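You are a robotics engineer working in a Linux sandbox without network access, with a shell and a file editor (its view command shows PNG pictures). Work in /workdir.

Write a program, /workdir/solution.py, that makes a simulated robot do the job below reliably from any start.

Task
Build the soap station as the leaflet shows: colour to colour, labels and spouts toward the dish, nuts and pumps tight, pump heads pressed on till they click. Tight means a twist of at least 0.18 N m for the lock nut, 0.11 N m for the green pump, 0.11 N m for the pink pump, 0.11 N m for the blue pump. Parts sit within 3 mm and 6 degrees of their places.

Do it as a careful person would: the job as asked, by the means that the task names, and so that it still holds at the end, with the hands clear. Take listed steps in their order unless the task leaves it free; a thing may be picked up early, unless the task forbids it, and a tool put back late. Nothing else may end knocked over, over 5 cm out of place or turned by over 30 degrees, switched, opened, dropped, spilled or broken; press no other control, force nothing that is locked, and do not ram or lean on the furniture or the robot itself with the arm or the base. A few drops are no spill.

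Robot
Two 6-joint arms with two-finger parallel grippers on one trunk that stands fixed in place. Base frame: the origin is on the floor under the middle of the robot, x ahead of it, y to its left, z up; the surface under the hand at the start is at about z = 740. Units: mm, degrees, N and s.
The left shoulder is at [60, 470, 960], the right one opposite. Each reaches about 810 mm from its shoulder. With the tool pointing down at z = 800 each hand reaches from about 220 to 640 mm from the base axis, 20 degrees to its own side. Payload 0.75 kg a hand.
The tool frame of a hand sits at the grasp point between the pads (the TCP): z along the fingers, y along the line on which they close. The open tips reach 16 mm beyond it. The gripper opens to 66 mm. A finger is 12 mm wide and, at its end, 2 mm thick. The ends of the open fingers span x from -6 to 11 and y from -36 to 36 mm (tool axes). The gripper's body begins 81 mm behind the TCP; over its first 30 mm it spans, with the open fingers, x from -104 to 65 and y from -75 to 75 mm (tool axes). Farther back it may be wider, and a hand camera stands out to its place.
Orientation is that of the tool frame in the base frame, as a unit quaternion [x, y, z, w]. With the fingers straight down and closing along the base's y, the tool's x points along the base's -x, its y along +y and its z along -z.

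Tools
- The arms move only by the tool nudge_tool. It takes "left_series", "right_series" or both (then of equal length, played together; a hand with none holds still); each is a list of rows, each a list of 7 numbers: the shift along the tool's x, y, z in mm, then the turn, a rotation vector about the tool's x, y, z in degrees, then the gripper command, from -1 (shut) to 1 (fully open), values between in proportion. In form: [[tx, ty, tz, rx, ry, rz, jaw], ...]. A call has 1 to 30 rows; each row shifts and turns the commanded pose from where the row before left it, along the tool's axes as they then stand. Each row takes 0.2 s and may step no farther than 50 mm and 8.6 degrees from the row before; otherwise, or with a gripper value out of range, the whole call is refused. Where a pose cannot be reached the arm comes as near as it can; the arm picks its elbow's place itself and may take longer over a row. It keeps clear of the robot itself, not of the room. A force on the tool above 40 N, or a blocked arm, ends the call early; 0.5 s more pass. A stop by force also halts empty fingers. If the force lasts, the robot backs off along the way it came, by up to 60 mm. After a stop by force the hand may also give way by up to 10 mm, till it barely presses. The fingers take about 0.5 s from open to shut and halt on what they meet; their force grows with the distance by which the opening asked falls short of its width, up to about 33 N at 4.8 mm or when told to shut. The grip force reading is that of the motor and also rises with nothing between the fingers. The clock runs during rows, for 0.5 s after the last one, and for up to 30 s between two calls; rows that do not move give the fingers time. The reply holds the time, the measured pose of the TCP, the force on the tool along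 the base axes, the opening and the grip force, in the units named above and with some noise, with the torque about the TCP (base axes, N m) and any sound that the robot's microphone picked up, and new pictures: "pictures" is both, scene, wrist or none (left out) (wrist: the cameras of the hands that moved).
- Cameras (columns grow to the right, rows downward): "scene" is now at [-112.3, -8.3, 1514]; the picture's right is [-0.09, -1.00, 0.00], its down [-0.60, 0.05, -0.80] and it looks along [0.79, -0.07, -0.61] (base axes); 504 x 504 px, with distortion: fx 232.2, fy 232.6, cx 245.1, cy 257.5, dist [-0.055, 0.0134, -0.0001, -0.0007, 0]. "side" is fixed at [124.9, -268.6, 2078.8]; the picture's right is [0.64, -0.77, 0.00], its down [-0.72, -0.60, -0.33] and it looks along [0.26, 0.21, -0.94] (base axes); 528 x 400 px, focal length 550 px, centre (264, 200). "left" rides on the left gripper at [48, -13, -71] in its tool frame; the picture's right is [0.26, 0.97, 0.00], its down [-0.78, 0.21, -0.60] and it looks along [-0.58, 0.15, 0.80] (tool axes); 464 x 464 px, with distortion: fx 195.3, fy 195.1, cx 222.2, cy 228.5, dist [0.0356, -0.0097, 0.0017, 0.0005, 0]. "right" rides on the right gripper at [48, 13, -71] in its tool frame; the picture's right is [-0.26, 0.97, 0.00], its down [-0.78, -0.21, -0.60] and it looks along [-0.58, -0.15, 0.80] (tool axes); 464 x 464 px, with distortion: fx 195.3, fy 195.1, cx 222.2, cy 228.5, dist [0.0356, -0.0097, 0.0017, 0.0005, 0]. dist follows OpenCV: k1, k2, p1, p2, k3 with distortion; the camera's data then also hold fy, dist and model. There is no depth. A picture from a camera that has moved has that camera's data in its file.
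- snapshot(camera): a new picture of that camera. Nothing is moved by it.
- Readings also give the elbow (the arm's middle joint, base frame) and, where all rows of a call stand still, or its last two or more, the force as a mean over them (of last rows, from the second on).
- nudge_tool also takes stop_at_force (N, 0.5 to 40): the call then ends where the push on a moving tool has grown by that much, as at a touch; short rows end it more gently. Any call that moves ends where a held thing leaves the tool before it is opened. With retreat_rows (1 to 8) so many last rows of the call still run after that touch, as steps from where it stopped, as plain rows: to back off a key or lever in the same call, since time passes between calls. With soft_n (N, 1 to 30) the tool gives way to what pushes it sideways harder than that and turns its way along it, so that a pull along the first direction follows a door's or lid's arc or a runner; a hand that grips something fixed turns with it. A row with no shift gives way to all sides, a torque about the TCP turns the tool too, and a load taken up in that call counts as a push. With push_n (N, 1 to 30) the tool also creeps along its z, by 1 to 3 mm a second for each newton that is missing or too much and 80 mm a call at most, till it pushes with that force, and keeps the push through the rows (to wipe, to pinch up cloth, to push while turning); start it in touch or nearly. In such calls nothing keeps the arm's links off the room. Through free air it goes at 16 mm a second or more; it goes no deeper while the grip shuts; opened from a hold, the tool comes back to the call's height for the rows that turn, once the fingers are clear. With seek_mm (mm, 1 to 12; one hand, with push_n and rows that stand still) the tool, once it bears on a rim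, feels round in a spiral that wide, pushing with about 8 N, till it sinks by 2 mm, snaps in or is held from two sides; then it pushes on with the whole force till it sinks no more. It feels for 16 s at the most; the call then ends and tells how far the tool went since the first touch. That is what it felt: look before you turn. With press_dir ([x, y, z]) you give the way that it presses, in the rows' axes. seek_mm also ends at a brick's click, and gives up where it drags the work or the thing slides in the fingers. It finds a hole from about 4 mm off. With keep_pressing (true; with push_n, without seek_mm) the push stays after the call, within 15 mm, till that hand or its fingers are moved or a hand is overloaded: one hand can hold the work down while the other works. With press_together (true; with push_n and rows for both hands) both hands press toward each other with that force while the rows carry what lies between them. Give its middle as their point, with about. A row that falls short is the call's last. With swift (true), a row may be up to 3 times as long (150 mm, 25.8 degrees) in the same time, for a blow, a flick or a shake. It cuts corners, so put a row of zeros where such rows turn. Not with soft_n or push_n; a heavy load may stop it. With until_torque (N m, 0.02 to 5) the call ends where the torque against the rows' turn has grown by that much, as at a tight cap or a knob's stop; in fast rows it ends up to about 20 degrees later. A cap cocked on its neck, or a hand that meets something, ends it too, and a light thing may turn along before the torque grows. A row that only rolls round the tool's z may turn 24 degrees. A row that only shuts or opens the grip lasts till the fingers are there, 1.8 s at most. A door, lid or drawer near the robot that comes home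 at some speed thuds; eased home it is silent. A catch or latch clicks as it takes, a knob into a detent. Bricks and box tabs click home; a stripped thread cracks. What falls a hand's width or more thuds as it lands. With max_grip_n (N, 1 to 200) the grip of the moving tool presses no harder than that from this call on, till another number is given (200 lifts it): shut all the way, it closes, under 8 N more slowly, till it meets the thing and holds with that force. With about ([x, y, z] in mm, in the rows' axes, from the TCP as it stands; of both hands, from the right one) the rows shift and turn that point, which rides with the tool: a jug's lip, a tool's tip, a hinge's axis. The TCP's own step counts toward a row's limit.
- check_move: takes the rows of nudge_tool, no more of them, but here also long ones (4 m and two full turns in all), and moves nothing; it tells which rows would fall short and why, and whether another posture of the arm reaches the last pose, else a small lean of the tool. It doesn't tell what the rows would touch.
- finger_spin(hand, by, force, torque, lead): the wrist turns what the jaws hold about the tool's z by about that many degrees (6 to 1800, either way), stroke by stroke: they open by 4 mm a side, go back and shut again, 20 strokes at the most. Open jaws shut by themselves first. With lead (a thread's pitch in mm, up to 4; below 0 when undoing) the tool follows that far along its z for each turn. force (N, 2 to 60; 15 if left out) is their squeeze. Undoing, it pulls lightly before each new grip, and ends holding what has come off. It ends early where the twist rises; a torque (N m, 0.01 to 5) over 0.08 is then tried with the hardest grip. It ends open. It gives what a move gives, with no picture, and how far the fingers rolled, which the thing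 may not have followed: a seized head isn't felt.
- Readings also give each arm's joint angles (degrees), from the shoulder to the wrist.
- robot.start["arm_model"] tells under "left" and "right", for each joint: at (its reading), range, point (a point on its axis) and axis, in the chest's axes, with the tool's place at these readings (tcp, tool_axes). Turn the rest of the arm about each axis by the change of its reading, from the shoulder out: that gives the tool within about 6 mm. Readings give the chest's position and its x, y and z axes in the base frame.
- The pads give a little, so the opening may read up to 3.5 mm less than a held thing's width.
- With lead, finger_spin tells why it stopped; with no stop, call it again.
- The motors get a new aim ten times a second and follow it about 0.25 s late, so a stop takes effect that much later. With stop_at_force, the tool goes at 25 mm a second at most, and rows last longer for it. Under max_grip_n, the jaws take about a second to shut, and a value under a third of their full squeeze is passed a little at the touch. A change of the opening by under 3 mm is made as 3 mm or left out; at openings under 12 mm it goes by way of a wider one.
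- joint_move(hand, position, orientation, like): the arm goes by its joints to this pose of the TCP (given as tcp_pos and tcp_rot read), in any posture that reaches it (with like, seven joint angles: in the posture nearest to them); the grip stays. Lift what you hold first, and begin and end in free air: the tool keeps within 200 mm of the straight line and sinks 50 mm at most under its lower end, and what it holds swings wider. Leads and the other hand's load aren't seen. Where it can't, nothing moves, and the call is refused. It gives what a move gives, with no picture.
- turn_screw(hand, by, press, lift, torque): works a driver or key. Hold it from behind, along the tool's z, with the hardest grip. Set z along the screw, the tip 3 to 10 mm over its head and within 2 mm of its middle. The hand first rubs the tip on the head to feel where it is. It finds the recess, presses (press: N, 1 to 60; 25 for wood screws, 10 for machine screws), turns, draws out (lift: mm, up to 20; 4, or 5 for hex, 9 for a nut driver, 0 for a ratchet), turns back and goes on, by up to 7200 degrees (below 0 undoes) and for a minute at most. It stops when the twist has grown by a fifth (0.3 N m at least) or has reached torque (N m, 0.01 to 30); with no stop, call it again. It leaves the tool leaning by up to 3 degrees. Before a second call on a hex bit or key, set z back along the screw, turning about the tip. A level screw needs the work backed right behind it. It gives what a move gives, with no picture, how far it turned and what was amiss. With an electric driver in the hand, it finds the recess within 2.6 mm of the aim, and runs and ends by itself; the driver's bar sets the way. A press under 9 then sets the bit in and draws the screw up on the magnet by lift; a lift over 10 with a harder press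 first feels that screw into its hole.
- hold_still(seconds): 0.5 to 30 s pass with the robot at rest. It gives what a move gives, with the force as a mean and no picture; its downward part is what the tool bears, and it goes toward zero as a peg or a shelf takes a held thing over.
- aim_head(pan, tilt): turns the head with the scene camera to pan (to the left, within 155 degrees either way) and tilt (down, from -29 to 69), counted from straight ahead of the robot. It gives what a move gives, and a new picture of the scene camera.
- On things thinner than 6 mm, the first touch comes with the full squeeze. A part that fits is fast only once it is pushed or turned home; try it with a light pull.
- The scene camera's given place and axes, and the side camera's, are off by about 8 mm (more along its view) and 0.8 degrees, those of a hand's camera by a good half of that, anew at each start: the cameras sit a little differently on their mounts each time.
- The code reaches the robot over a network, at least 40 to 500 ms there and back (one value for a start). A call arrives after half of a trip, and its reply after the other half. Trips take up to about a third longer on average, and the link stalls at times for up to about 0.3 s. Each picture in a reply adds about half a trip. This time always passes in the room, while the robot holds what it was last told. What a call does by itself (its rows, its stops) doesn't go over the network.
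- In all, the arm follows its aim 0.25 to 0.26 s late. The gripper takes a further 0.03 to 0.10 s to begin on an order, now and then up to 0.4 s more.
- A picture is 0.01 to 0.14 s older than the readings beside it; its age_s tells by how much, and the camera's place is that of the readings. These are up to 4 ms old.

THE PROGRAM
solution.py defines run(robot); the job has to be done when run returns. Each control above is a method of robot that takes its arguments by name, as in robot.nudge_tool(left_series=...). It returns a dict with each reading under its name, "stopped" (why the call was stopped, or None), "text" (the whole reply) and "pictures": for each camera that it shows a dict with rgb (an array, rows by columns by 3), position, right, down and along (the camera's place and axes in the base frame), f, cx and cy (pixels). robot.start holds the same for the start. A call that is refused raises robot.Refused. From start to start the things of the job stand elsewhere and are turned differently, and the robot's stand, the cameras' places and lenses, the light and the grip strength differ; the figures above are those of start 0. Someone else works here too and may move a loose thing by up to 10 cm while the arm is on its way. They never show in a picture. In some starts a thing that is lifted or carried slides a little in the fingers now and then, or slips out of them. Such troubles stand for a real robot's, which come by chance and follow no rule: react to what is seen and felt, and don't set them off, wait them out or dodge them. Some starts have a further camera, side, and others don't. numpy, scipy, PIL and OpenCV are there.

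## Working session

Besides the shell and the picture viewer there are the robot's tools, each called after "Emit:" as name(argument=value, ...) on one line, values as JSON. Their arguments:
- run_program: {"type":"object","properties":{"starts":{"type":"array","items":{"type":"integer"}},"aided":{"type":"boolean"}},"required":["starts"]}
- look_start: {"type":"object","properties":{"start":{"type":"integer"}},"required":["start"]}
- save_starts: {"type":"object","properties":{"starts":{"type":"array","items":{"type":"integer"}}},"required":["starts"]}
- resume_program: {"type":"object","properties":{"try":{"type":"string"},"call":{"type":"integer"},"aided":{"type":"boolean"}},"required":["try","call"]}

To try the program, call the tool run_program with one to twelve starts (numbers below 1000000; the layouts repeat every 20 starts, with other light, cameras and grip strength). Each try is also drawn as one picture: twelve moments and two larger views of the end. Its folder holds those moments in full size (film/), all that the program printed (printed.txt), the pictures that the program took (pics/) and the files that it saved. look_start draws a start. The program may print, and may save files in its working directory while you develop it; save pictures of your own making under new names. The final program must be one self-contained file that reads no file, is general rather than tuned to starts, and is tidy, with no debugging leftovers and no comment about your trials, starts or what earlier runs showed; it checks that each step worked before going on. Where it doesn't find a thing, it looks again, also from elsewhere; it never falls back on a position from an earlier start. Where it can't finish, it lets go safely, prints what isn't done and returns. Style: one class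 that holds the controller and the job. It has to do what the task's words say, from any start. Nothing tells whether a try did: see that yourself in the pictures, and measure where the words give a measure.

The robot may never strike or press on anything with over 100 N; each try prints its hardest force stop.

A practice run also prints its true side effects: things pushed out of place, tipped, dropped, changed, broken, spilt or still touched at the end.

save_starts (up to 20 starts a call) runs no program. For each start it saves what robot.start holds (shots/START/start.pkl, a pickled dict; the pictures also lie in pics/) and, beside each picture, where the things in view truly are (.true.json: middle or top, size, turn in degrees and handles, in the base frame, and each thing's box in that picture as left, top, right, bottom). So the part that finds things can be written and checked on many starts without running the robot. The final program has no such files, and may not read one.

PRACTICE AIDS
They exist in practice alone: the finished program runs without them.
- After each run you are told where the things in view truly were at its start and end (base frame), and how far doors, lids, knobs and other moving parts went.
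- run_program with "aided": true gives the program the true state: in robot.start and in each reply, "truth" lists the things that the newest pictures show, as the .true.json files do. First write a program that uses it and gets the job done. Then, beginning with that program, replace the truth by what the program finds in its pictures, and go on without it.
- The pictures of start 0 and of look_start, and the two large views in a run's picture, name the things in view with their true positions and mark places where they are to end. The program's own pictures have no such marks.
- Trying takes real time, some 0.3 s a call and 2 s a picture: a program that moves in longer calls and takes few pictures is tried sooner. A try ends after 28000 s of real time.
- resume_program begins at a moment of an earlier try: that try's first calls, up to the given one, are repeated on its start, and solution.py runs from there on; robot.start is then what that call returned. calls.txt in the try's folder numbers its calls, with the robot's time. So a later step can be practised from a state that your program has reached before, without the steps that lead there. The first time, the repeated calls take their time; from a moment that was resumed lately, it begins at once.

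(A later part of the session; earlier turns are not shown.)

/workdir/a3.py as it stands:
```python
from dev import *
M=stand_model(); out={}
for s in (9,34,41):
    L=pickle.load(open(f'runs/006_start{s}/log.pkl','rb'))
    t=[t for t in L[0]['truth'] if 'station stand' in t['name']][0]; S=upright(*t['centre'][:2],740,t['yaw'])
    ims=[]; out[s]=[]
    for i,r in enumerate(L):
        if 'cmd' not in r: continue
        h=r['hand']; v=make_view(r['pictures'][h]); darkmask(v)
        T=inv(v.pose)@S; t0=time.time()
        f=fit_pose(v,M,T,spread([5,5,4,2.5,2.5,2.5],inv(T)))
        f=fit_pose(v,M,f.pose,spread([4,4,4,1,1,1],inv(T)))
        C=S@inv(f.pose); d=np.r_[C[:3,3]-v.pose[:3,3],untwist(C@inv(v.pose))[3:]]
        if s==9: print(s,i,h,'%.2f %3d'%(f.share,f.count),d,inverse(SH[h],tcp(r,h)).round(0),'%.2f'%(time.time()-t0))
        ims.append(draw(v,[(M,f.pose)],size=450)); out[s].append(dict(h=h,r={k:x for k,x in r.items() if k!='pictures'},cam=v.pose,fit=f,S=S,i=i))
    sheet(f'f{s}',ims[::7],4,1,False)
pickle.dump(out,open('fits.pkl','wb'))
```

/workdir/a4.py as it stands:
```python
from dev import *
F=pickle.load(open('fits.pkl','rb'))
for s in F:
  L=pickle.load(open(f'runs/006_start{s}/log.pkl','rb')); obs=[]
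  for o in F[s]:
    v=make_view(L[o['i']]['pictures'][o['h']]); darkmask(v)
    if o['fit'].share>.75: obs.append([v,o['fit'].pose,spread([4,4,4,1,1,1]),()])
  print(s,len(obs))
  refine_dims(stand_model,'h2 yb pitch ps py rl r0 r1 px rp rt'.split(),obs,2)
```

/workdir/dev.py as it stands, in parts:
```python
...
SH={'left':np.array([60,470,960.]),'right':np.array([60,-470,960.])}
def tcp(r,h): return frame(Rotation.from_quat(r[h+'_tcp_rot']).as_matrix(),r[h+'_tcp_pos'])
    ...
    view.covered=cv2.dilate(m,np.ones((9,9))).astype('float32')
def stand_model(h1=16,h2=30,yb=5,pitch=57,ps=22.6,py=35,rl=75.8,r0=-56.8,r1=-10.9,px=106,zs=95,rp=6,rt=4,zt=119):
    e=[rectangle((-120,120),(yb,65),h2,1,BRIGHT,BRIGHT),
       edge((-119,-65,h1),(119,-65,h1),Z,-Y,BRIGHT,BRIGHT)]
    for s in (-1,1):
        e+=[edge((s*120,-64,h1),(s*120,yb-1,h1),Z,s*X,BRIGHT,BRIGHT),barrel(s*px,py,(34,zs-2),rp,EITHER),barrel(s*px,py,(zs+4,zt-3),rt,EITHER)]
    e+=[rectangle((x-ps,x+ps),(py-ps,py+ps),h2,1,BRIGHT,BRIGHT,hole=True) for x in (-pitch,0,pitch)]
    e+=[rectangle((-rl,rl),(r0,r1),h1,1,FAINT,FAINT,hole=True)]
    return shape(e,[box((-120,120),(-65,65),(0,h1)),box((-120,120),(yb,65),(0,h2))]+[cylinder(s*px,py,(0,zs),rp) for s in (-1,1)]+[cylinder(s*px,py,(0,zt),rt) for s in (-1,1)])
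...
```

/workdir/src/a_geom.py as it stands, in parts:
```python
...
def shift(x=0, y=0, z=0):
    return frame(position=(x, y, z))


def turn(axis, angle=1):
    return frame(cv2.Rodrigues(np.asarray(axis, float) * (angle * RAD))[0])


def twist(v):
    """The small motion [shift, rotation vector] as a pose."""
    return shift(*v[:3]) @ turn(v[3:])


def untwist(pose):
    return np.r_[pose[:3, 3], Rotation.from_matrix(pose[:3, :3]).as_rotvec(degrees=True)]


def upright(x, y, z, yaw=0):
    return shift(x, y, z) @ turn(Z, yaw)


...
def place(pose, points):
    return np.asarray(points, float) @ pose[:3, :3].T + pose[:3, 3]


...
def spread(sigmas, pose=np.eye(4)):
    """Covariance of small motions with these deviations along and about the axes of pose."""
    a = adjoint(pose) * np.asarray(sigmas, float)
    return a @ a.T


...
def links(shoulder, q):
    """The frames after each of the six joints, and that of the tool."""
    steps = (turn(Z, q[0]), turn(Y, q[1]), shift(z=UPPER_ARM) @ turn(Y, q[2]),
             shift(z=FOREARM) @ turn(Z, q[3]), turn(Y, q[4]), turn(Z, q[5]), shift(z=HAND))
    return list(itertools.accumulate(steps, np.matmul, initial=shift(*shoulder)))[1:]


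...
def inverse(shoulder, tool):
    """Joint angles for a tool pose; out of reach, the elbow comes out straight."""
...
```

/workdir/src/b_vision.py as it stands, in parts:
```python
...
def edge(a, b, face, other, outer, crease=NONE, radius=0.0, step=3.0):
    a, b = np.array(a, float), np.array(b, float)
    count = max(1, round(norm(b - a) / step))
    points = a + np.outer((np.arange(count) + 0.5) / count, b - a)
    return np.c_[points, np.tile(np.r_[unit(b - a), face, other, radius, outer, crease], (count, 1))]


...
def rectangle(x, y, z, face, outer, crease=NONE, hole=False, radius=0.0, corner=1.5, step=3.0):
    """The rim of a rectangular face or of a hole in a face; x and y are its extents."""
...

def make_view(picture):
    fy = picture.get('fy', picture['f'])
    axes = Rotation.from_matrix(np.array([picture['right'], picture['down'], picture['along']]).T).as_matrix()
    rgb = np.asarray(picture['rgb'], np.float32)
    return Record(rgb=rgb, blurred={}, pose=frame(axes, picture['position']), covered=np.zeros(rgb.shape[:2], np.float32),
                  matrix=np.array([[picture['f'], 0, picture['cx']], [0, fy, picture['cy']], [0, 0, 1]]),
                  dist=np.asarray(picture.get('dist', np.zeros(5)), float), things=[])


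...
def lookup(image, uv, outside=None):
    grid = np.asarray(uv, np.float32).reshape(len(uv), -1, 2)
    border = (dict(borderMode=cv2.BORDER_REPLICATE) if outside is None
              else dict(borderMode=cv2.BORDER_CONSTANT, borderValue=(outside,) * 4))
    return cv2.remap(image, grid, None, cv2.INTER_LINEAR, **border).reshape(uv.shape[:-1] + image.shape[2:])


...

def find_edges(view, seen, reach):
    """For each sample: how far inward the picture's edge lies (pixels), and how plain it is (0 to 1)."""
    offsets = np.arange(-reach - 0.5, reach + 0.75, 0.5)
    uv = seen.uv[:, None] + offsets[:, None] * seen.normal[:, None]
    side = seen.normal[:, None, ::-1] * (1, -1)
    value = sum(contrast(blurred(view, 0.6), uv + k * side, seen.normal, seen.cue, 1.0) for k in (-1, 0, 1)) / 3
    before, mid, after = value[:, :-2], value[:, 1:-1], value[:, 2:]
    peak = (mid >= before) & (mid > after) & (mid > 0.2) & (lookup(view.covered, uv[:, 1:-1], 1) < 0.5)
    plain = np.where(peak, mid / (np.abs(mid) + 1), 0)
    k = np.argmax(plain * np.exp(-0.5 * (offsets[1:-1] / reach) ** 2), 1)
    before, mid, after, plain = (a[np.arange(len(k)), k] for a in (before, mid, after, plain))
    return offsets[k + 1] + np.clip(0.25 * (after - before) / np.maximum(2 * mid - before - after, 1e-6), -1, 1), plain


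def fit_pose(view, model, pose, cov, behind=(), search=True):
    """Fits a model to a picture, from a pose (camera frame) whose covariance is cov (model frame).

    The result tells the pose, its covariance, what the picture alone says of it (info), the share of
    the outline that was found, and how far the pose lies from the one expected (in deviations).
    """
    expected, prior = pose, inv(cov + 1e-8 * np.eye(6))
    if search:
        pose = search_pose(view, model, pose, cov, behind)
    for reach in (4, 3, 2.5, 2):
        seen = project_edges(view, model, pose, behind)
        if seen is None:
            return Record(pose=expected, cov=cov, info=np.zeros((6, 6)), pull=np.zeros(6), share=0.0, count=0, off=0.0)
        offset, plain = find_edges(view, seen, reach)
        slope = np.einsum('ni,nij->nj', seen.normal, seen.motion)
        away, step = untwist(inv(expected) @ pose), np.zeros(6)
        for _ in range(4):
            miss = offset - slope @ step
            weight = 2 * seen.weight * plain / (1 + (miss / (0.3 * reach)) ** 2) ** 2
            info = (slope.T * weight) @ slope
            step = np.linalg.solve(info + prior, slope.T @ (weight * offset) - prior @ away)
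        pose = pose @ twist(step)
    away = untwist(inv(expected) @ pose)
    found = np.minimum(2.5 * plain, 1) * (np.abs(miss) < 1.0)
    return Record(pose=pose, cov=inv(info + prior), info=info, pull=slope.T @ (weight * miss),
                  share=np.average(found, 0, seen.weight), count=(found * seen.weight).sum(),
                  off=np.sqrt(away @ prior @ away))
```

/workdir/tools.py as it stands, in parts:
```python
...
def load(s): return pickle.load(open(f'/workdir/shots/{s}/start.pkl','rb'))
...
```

```bash
cd /workdir; cat > a5.py <<'E'
from dev import *
F=pickle.load(open('fits.pkl','rb'))
def torques(sh,q):
    Ls=links(sh,q); ax=[Ls[0][:3,2],Ls[1][:3,1],Ls[2][:3,1],Ls[3][:3,2],Ls[4][:3,1],Ls[5][:3,2]]
    pts=[(place(Ls[1],[0,0,190]),.8,1),(place(Ls[2],[0,0,150]),.75,2),(place(Ls[5],[-8,0,90]),.9,5)]
    return np.array([sum(m*9.81e-3*np.cross(p-Ls[j][:3,3],-Z)@ax[j] for p,m,k in pts if k>=j) for j in range(6)])
groups={'off':(6,3),'mount':(6,[6,6,6,1,1,1]),'base':(6,[5,5,5,1,1,1]),'flex':(6,2),'play':(6,1),'len':(3,5),'gain':(6,.02),'fric':(6,1),'wr':(6,[5,5,5,3,3,3]),'wb':(3,4),'sin':(12,1.5)}
def model(o,P):
    sh=SH[o['h']]; q=o['q']; t=o['tau']
    qq=q+P['off']+P['flex']*t+P['play']*np.tanh(t/.03)+P['gain']*(q-[0,45,45,0,80,0])+P['fric']*np.tanh((q-o['qc']-[0,1.1,.5,0,0,0])/.15)+P['sin'][:6]*np.sin(q*RAD)+P['sin'][6:]*np.cos(q*RAD)
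    Ls=links(sh,qq); T=Ls[4]@twist(P['wr'])@inv(Ls[4])@Ls[6]
    T=shift(*(P['len'][0]*Ls[1][:3,2]+P['len'][1]*Ls[2][:3,2]))@T
    T[:3,:3]=turn(P['wb'])[:3,:3]@T[:3,:3]
    return shift(*sh)@twist(P['base'])@shift(*-sh)@T@o['mount']@twist(P['mount'])
def run(use,verbose=False):
  print('==',use)
  for s in F:
    for h in SH:
        O=[o for o in F[s] if o['h']==h and o['fit'].share>.75]
        for o in O:
            if 'q' not in o:
                T=tcp(o['r'],h); o['q']=inverse(SH[h],T); o['qc']=inverse(SH[h],o['r']['cmd']); o['tau']=torques(SH[h],o['q']); o['mount']=inv(T)@o['cam']
                o['W']=np.linalg.cholesky(inv(o['fit'].cov+spread([.1,.1,.1,.03,.03,.03],inv(o['fit'].pose)))).T
        def un(x):
            P={k:np.zeros(n) for k,(n,_) in groups.items()}; i=3
            for k in use: n,sd=groups[k]; P[k]=x[i:i+n]*sd; i+=n
            return P
        def err(x): 
            P=un(x); return [untwist(inv(o['fit'].pose)@inv(model(o,P))@o['S']@upright(x[0]*.4,x[1]*.4,0,x[2]*.3)) for o in O]
        def res(x): return np.r_[np.concatenate([o['W']@e for o,e in zip(O,err(x))]),x]
        r=least_squares(res,np.zeros(3+sum(groups[k][0] for k in use)),max_nfev=6)
        e=np.array(err(r.x)); print(s,h,'chi %.2f'%np.sqrt((r.fun**2).mean()),e.std(0),*( ['%s %s'%(k,un(r.x)[k]) for k in use] if verbose else []))
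if __name__=='__main__':
  run(['off','mount'],True)
  run(['off','mount','flex'],True)
  run(['off','mount','flex','base'])
  run(['off','mount','flex','wb'],True)
  run(['off','mount','flex','wr'])
  run(['off','mount','flex','play'])
  run(['off','mount','flex','fric'])
  run(['off','mount','flex','gain'])
E
time python3 a5.py
```

```text
== ['off', 'mount']
9 left chi 1.04 [0.28 0.25 0.25 0.17 0.11 0.07] off [-0.76  0.35 -0.34  1.48 -0.16 -1.63] mount [ 3.97 -0.71 -3.63  0.21  0.19  0.19]
9 right chi 1.59 [0.32 0.36 0.69 0.19 0.12 0.08] off [ 0.3   0.09 -0.01  1.8  -3.17  3.29] mount [-1.1   1.82 -2.04  0.03  0.35  0.22]
34 left chi 0.84 [0.23 0.22 0.36 0.14 0.08 0.07] off [ 0.05  0.23 -0.27 -0.73 -0.33  0.15] mount [-4.78  0.35  6.25  0.37 -0.07  0.17]
34 right chi 0.93 [0.33 0.35 0.36 0.26 0.14 0.07] off [-0.6  -0.14  0.12  1.17  0.81  1.15] mount [-1.86 -0.41  7.26 -0.18 -0.34 -0.22]
41 left chi 0.89 [0.18 0.16 0.22 0.17 0.12 0.04] off [ 1.11 -0.2   0.37 -3.4  -0.59  0.8 ] mount [ 2.24  1.    6.06 -0.55  0.27  0.42]
41 right chi 1.26 [0.42 0.39 0.63 0.31 0.25 0.13] off [ 0.3   0.5  -0.02 -1.26  0.65  0.88] mount [-0.52 -0.64  1.77  0.1  -0.51 -0.07]
== ['off', 'mount', 'flex']
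9 left chi 0.92 [0.23 0.27 0.2  0.17 0.11 0.05] off [-0.75  0.18 -1.18  1.48 -0.1  -1.41] mount [ 3.76 -1.45 -2.58  0.2   0.3   0.03] flex [ 0.    0.    0.24  0.35  0.08 -0.54]
9 right chi 1.40 [0.36 0.43 0.73 0.17 0.14 0.07] off [ 0.33 -0.85 -0.58  1.75 -3.19  3.02] mount [-1.03  1.   -0.79  0.05  0.18  0.52] flex [ 0.    0.06  0.29  0.52 -0.23  0.82]
34 left chi 0.78 [0.24 0.21 0.33 0.14 0.06 0.06] off [ 0.05  0.16 -0.6  -0.73 -0.26  0.04] mount [-4.75 -0.14  6.94  0.36 -0.12  0.24] flex [-0.   -0.    0.09  0.26  0.08 -0.65]
34 right chi 0.80 [0.3  0.3  0.35 0.24 0.15 0.07] off [-0.59 -0.12 -0.6   1.16  0.85  1.19] mount [-1.89 -0.73  7.99 -0.13 -0.31 -0.24] flex [ 0.   -0.01  0.17  0.03  0.29  0.83]
41 left chi 0.84 [0.18 0.15 0.27 0.18 0.12 0.04] off [ 1.12 -0.61  0.4  -3.4  -0.6   0.89] mount [ 2.17  0.76  6.5  -0.54  0.32  0.35] flex [0.   0.03 0.04 0.19 0.08 0.29]
41 right chi 1.22 [0.45 0.42 0.67 0.3  0.25 0.12] off [ 0.3   0.85 -0.02 -1.27  0.71  0.88] mount [-0.6  -0.46  1.47  0.1  -0.5  -0.07] flex [ 0.   -0.02 -0.05 -0.11 -0.02  1.75]
== ['off', 'mount', 'flex', 'base']
9 left chi 0.57 [0.2  0.21 0.18 0.15 0.08 0.04]
9 right chi 0.64 [0.25 0.26 0.41 0.1  0.08 0.07]
34 left chi 0.59 [0.2  0.19 0.29 0.12 0.06 0.07]
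34 right chi 0.66 [0.25 0.26 0.38 0.26 0.13 0.06]
41 left chi 0.65 [0.15 0.16 0.21 0.17 0.11 0.04]
41 right chi 0.87 [0.35 0.32 0.62 0.28 0.22 0.12]
== ['off', 'mount', 'flex', 'wb']
9 left chi 0.67 [0.24 0.2  0.28 0.15 0.1  0.05] off [-0.78  0.33 -0.65  1.71 -0.02 -1.23] mount [ 3.37 -0.87 -3.14  0.25  0.44 -0.  ] flex [ 0.   -0.    0.07  0.3   0.11 -0.17] wb [-0.38  0.22  0.16]
9 right chi 1.29 [0.33 0.47 0.8  0.16 0.11 0.05] off [ 0.42 -0.87  0.46  1.36 -3.21  2.92] mount [-0.84  0.73 -0.82 -0.03  0.2   0.33] flex [-0.    0.06  0.01  0.5  -0.03  0.62] wb [ 0.31  0.52 -0.43]
34 left chi 0.69 [0.22 0.19 0.32 0.13 0.05 0.07] off [-0.01  0.01 -0.29 -0.5  -0.34  0.25] mount [-4.97 -0.21  7.11  0.36 -0.09  0.3 ] flex [ 0.    0.01  0.02  0.2   0.16 -1.07] wb [-0.14  0.33  0.39]
34 right chi 0.70 [0.23 0.25 0.34 0.23 0.14 0.06] off [-0.57  0.24 -0.65  1.04  1.04  0.9 ] mount [-1.58 -0.07  6.9  -0.12 -0.48 -0.08] flex [ 0.   -0.02  0.14  0.06  0.2   1.54] wb [ 0.34 -0.05 -0.08]
41 left chi 0.77 [0.18 0.16 0.26 0.17 0.12 0.04] off [ 1.13 -0.33  0.27 -3.45 -0.47  0.91] mount [ 2.2   1.18  5.84 -0.53  0.32  0.32] flex [-0.    0.01  0.04  0.19 -0.02  1.15] wb [-0.08 -0.19 -0.02]
41 right chi 1.07 [0.42 0.33 0.63 0.26 0.24 0.14] off [ 0.2   1.   -0.29 -0.8   0.8   1.21] mount [-1.08  0.18  1.25  0.18 -0.4   0.  ] flex [-0.   -0.03 -0.01 -0.12 -0.19  1.52] wb [-0.32 -0.68  0.56]
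== ['off', 'mount', 'flex', 'wr']
9 left chi 0.73 [0.24 0.22 0.3  0.16 0.09 0.05]
9 right chi 1.26 [0.36 0.46 0.9  0.15 0.12 0.06]
34 left chi 0.73 [0.25 0.22 0.33 0.13 0.06 0.07]
34 right chi 0.77 [0.27 0.27 0.37 0.23 0.15 0.07]
41 left chi 0.76 [0.15 0.15 0.3  0.18 0.12 0.04]
41 right chi 1.11 [0.45 0.4  0.64 0.27 0.24 0.12]
== ['off', 'mount', 'flex', 'play']
9 left chi 0.90 [0.23 0.27 0.2  0.17 0.11 0.05]
9 right chi 1.38 [0.37 0.43 0.73 0.18 0.14 0.07]
34 left chi 0.73 [0.21 0.21 0.34 0.14 0.07 0.06]
34 right chi 0.79 [0.3  0.31 0.35 0.24 0.15 0.07]
41 left chi 0.81 [0.16 0.15 0.27 0.18 0.12 0.04]
41 right chi 1.19 [0.45 0.43 0.67 0.3  0.25 0.12]
== ['off', 'mount', 'flex', 'fric']
9 left chi 0.89 [0.23 0.26 0.22 0.17 0.11 0.05]
9 right chi 1.36 [0.39 0.4  0.71 0.18 0.15 0.07]
34 left chi 0.73 [0.2  0.19 0.32 0.14 0.06 0.07]
34 right chi 0.78 [0.31 0.29 0.36 0.23 0.15 0.07]
41 left chi 0.79 [0.16 0.15 0.26 0.18 0.12 0.05]
41 right chi 1.18 [0.44 0.39 0.68 0.29 0.25 0.12]
== ['off', 'mount', 'flex', 'gain']
9 left chi 0.88 [0.23 0.24 0.21 0.17 0.11 0.05]
9 right chi 1.18 [0.3  0.34 0.66 0.16 0.15 0.09]
34 left chi 0.73 [0.22 0.2  0.33 0.14 0.06 0.06]
34 right chi 0.70 [0.26 0.26 0.31 0.23 0.16 0.07]
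41 left chi 0.79 [0.15 0.15 0.28 0.18 0.12 0.05]
41 right chi 1.05 [0.27 0.4  0.64 0.3  0.25 0.11]
real	0m36.321s
user	0m36.407s
sys	0m0.038s
```

```bash
cd /workdir; python3 - <<'E'
s=open('src/b_vision.py').read()
old=s[s.index("def find_edges"):s.index("def fit_pose")]
new='''def find_edges(view, seen, reach):
    """For each sample: how far inward the picture's edge lies (pixels), and how plain it is (0 to 1)."""
    offsets = np.arange(-reach - 1.5, reach + 1.75, 0.5)
    uv = seen.uv[:, None] + offsets[:, None] * seen.normal[:, None]
    side = seen.normal[:, None, ::-1] * (1, -1)
    light = sum(lookup(view.light, uv + k * side) for k in (-1, 0, 1)) / 3
    inner, outer = light[:, 4:], light[:, :-4]
    seeming, linear = (np.einsum('nkc,nc->nk', step, seen.cue[:, :3]) for step in (
        255 * (inner ** (1 / GAMMA) - outer ** (1 / GAMMA)), inner - outer))
    seeming, linear = (np.where(seen.cue[:, 3:] > 0, np.abs(a), a) for a in (seeming, linear))
    before, mid, after, seeming = linear[:, :-2], linear[:, 1:-1], linear[:, 2:], seeming[:, 1:-1]
    peak = (mid >= before) & (mid > after) & (seeming > 0.2) & (lookup(view.covered, uv[:, 3:-3], 1) < 0.5)
    plain = np.where(peak, seeming / (np.abs(seeming) + 1), 0)
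    k = np.argmax(plain * np.exp(-0.5 * (offsets[3:-3] / reach) ** 2), 1)
    before, mid, after, plain = (a[np.arange(len(k)), k] for a in (before, mid, after, plain))
    return offsets[k + 3] + np.clip(0.25 * (after - before) / np.maximum(2 * mid - before - after, 1e-9), -1, 1), plain


'''
s=s.replace(old,new)
s=s.replace("    return Record(rgb=rgb, blurred={}, pose","    return Record(rgb=rgb, light=cv2.GaussianBlur((rgb / 255) ** GAMMA, (0, 0), 0.6), blurred={},\n                  pose")
s=s.replace("def make_view","GAMMA = 2.0\n\n\ndef make_view")
open('src/b_vision.py','w').write(s)
E
for g in 1.6 2.2; do sed -i "s/^GAMMA = .*/GAMMA = $g/" src/b_vision.py; python3 a4.py | awk 'NR%3==0'; done
```

```text
h2=29.87(0.10) yb=5.19(0.06) pitch=57.02(0.04) ps=22.80(0.05) py=34.93(0.04) rl=76.32(0.08) r0=-57.24(0.08) r1=-10.77(0.08) px=106.14(0.07) rp=5.89(0.03) rt=3.73(0.05) bias -0.05 rms 0.15
h2=29.83(0.09) yb=5.16(0.05) pitch=57.10(0.04) ps=22.87(0.05) py=34.92(0.03) rl=76.54(0.08) r0=-57.37(0.08) r1=-10.58(0.07) px=106.23(0.07) rp=5.98(0.03) rt=3.85(0.05) bias -0.08 rms 0.16
h2=29.82(0.08) yb=5.20(0.05) pitch=57.17(0.04) ps=23.03(0.04) py=35.02(0.03) rl=76.69(0.07) r0=-57.43(0.07) r1=-10.43(0.05) px=106.35(0.06) rp=5.93(0.03) rt=3.72(0.05) bias -0.19 rms 0.23
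h2=29.94(0.10) yb=5.12(0.06) pitch=57.02(0.04) ps=22.83(0.05) py=34.93(0.04) rl=76.25(0.08) r0=-57.13(0.08) r1=-10.88(0.08) px=106.15(0.07) rp=5.93(0.03) rt=3.71(0.06) bias 0.02 rms 0.15
h2=29.87(0.09) yb=5.12(0.05) pitch=57.11(0.04) ps=22.94(0.05) py=34.92(0.03) rl=76.49(0.08) r0=-57.32(0.08) r1=-10.72(0.07) px=106.26(0.07) rp=6.03(0.03) rt=3.85(0.06) bias -0.02 rms 0.14
h2=29.85(0.08) yb=5.16(0.05) pitch=57.17(0.04) ps=23.03(0.04) py=35.02(0.03) rl=76.62(0.07) r0=-57.35(0.07) r1=-10.53(0.05) px=106.36(0.06) rp=5.96(0.03) rt=3.72(0.05) bias -0.14 rms 0.20
```

```bash
cd /workdir; python3 - <<'E'
s=open('dev.py').read()
s=s.replace("ps=22.6,py=35,rl=75.8,r0=-56.8,r1=-10.9,px=106,zs=95,rp=6,rt=4,zt=119","ps=22.85,py=35,rl=76.25,r0=-57.2,r1=-10.8,px=106,zs=95,rp=6,rt=3.8,zt=119,ol=119.8,ow=64.9")
s=s.replace("e=[rectangle((-120,120),(yb,65),h2,1,BRIGHT,BRIGHT),","e=[rectangle((-ol,ol),(yb,ow),h2,1,BRIGHT,BRIGHT),").replace("edge((-119,-65,h1),(119,-65,h1)","edge((-119,-ow,h1),(119,-ow,h1)").replace("edge((s*120,-64,h1),(s*120,yb-1,h1)","edge((s*ol,-64,h1),(s*ol,yb-1,h1)")
open('dev.py','w').write(s)
E
python3 a3.py >/dev/null; python3 -c "
from a5 import *
run(['off','mount','base'],True)
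run(['off','mount','base','flex'],True)
run(['off','mount','len','flex'])
run(['off','mount','sin'],True)
"
```

```text
== ['off', 'mount', 'base']
9 left chi 0.52 [0.17 0.17 0.2  0.09 0.07 0.03] off [-0.13  0.09 -0.45  1.56  0.09 -1.35] mount [ 3.36 -0.49 -4.53  0.17  0.41  0.07] base [-4.76 -3.69 -2.9  -0.11  0.27 -0.01]
9 right chi 0.58 [0.23 0.26 0.33 0.09 0.07 0.06] off [ 0.01 -0.04 -0.02  1.7  -3.33  2.84] mount [ 0.07  1.11 -1.37 -0.06 -0.05  0.51] base [-6.85 -4.12 -0.    0.17  0.31  0.  ]
34 left chi 0.55 [0.18 0.19 0.28 0.09 0.05 0.05] off [ 0.11 -0.35 -0.25 -0.68 -0.2   0.05] mount [-4.99  0.17  6.39  0.34 -0.06  0.27] base [-0.92  0.61 -1.92  0.1   0.42  0.01]
34 right chi 0.48 [0.2  0.16 0.26 0.13 0.08 0.04] off [-0.45 -0.1   0.05  1.1   0.99  1.  ] mount [-1.72 -0.19  5.31 -0.27 -0.43 -0.18] base [ 1.98  0.09 -3.25  0.31  0.08 -0.05]
41 left chi 0.60 [0.14 0.14 0.21 0.14 0.07 0.03] off [ 1.    0.16  0.18 -3.42 -0.51  0.97] mount [ 2.22  1.3   5.37 -0.56  0.36  0.24] base [-1.87  2.18 -1.42 -0.23 -0.24  0.11]
41 right chi 0.76 [0.29 0.22 0.48 0.27 0.18 0.1 ] off [ 0.38  0.28  0.08 -1.18  0.65  0.97] mount [-1.15 -0.68  1.85  0.14 -0.36 -0.04] base [ 2.28  1.73  0.73 -0.3  -0.18  0.04]
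== ['off', 'mount', 'base', 'flex']
9 left chi 0.50 [0.16 0.18 0.19 0.09 0.07 0.03] off [-0.13  0.25 -0.73  1.55  0.05 -1.34] mount [ 3.39 -0.7  -4.2   0.17  0.41  0.06] base [-4.92 -3.56 -2.19 -0.16  0.22 -0.01] flex [-0.   -0.01  0.07  0.07 -0.01 -0.49]
9 right chi 0.56 [0.22 0.26 0.3  0.1  0.07 0.06] off [ 0.02  0.17  0.08  1.69 -3.35  2.85] mount [ 0.11  0.8  -0.82 -0.05 -0.05  0.51] base [-6.94 -4.39  0.72  0.3   0.22  0.  ] flex [-0.   -0.   -0.03  0.17  0.08 -0.67]
34 left chi 0.53 [0.17 0.2  0.27 0.09 0.05 0.05] off [ 0.11 -0.43 -0.28 -0.68 -0.18  0.04] mount [-5.    0.41  5.95  0.34 -0.06  0.28] base [-0.77  0.5  -2.55  0.15  0.45  0.01] flex [ 0.   -0.    0.01 -0.08 -0.14 -0.08]
34 right chi 0.44 [0.18 0.14 0.24 0.12 0.08 0.04] off [-0.43 -0.15 -0.07  1.09  0.96  1.05] mount [-1.72 -0.48  5.92 -0.24 -0.41 -0.19] base [ 2.01 -0.03 -2.45  0.3   0.09 -0.05] flex [0.   0.01 0.03 0.05 0.19 0.93]
41 left chi 0.58 [0.14 0.14 0.22 0.14 0.07 0.03] off [ 1.01  0.06  0.36 -3.42 -0.48  0.97] mount [ 2.21  1.42  5.21 -0.56  0.36  0.25] base [-1.76  2.02 -1.88 -0.22 -0.23  0.11] flex [ 0.    0.01 -0.04 -0.01 -0.    0.52]
41 right chi 0.72 [0.26 0.23 0.47 0.27 0.17 0.09] off [ 0.39  0.52 -0.04 -1.18  0.63  0.93] mount [-1.23 -1.37  2.96  0.15 -0.35 -0.01] base [ 2.2   1.64  2.02 -0.1  -0.31  0.04] flex [ 0.   -0.    0.04  0.33  0.13  1.76]
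== ['off', 'mount', 'len', 'flex']
9 left chi 0.74 [0.18 0.22 0.18 0.11 0.09 0.05]
9 right chi 1.15 [0.38 0.4  0.5  0.12 0.08 0.06]
34 left chi 0.81 [0.22 0.25 0.35 0.12 0.08 0.05]
34 right chi 0.63 [0.22 0.17 0.2  0.1  0.11 0.05]
41 left chi 0.66 [0.14 0.14 0.25 0.16 0.08 0.04]
41 right chi 0.95 [0.36 0.29 0.48 0.28 0.18 0.09]
== ['off', 'mount', 'sin']
9 left chi 0.74 [0.19 0.2  0.2  0.1  0.09 0.05] off [-1.24  0.58 -0.29  2.11 -0.22 -1.42] mount [ 3.73 -1.67 -2.83  0.18  0.32  0.06] sin [-0.37 -0.37 -0.18 -0.24  0.14 -0.01  0.33 -0.13  0.08 -0.66  0.26 -0.03]
9 right chi 1.06 [0.21 0.34 0.58 0.16 0.14 0.09] off [-0.22 -1.48  1.82  1.85 -4.03  2.96] mount [-1.15 -0.6   1.6   0.05  0.22  0.48] sin [ 0.71  0.11 -0.67 -0.61  0.61  0.11 -0.04  0.17  0.15 -0.05  0.41  0.05]
34 left chi 0.83 [0.23 0.25 0.36 0.12 0.08 0.06] off [ 0.02  0.06 -0.17 -0.55 -0.18  0.08] mount [-4.65 -0.74  7.43  0.34 -0.12  0.21] sin [ 0.02 -0.19 -0.04 -0.23 -0.16 -0.    0.09  0.03  0.2  -0.19  0.17 -0.01]
34 right chi 0.59 [0.2  0.15 0.21 0.1  0.1  0.05] off [-0.59 -0.01  0.05  1.3   0.38  1.13] mount [-1.79 -0.42  6.07 -0.22 -0.35 -0.24] sin [-0.13 -0.15 -0.12  0.02  0.34 -0.06  0.15  0.17  0.07 -0.15  0.2  -0.01]
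41 left chi 0.71 [0.14 0.13 0.26 0.16 0.09 0.05] off [ 1.17 -0.45  0.72 -3.51 -0.61  0.86] mount [ 2.12  0.41  6.44 -0.58  0.33  0.34] sin [ 0.07  0.02 -0.18 -0.16 -0.02  0.04 -0.   -0.    0.07  0.11  0.15  0.01]
41 right chi 0.86 [0.25 0.29 0.5  0.29 0.18 0.06] off [ 0.6   0.52 -0.35 -1.19  0.47  0.98] mount [-0.68 -0.2   0.22  0.06 -0.45 -0.11] sin [-0.43  0.14 -0.05  0.07  0.17  0.    0.09  0.41 -0.13 -0.07 -0.04 -0.01]
```

```bash
cd /workdir && ls -la . src v runs | head -150
```

```text
.:
total 948
drwxr-xr-x  8 agent agent   4096 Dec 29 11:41 .
drwxr-xr-x 22 root  root    4096 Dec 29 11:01 ..
-rw-r--r--  1 agent agent    602 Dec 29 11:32 a1.py
-rw-r--r--  1 agent agent   1072 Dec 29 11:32 a2.py
-rw-r--r--  1 agent agent    967 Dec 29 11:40 a3.py
-rw-r--r--  1 agent agent    390 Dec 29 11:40 a4.py
-rw-r--r--  1 agent agent   2480 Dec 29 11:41 a5.py
-rw-r--r--  1 agent agent   3687 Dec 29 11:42 dev.py
-rw-r--r--  1 agent agent 891060 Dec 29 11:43 fits.pkl
-rw-r--r--  1 agent agent   1315 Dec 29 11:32 kin.py
-rw-r--r--  1 agent agent   2699 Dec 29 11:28 m1.py
drwxr-xr-x  2 agent agent   4096 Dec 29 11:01 pics
drwxr-xr-x 11 agent agent   4096 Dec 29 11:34 runs
drwxr-xr-x 22 agent agent   4096 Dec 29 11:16 shots
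-rw-r--r--  1 agent agent   2714 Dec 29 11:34 solution.py
drwxr-xr-x  2 agent agent   4096 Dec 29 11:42 src
drwxr-xr-x  3 agent agent   4096 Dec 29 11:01 start0
-rw-r--r--  1 agent agent   1871 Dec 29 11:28 tools.py
drwxr-xr-x  2 agent agent   4096 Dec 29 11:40 v

runs:
total 44
drwxr-xr-x 11 agent agent 4096 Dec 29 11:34 .
drwxr-xr-x  8 agent agent 4096 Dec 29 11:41 ..
drwxr-xr-x  3 agent agent 4096 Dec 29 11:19 002_start19
drwxr-xr-x  4 agent agent 4096 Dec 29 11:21 003_start0
drwxr-xr-x  4 agent agent 4096 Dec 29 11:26 004_start12
drwxr-xr-x  4 agent agent 4096 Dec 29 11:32 005_start10
drwxr-xr-x  4 agent agent 4096 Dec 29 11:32 005_start24
drwxr-xr-x  4 agent agent 4096 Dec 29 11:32 005_start49
drwxr-xr-x  4 agent agent 4096 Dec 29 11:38 006_start34
drwxr-xr-x  4 agent agent 4096 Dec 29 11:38 006_start41
drwxr-xr-x  4 agent agent 4096 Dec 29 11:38 006_start9

src:
total 28
drwxr-xr-x 2 agent agent  4096 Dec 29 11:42 .
drwxr-xr-x 8 agent agent  4096 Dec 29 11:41 ..
-rw-r--r-- 1 agent agent  3268 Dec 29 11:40 a_geom.py
-rw-r--r-- 1 agent agent 13252 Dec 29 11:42 b_vision.py

v:
total 41668
drwxr-xr-x 2 agent agent    4096 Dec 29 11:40 .
drwxr-xr-x 8 agent agent    4096 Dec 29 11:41 ..
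-rw-r--r-- 1 agent agent 3512288 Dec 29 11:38 a.png
-rw-r--r-- 1 agent agent   23054 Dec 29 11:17 all.txt
-rw-r--r-- 1 agent agent 1247483 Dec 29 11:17 b.png
-rw-r--r-- 1 agent agent 1001926 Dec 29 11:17 c.png
-rw-r--r-- 1 agent agent  700354 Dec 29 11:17 d.png
-rw-r--r-- 1 agent agent 2160565 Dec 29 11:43 f34.png
-rw-r--r-- 1 agent agent 2158491 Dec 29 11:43 f41.png
-rw-r--r-- 1 agent agent 1932531 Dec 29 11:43 f9.png
-rw-r--r-- 1 agent agent 3727487 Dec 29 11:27 s14.png
-rw-r--r-- 1 agent agent 3759309 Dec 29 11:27 s2.png
-rw-r--r-- 1 agent agent 3473102 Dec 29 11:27 s20.png
-rw-r--r-- 1 agent agent 3616955 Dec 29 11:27 s26.png
-rw-r--r-- 1 agent agent 1220043 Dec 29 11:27 s32.png
-rw-r--r-- 1 agent agent 3844519 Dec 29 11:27 s8.png
-rw-r--r-- 1 agent agent 3008163 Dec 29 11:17 side0.png
-rw-r--r-- 1 agent agent 3103837 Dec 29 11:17 side12.png
-rw-r--r-- 1 agent agent 1060986 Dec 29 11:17 side18.png
-rw-r--r-- 1 agent agent 3076299 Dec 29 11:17 side6.png
```

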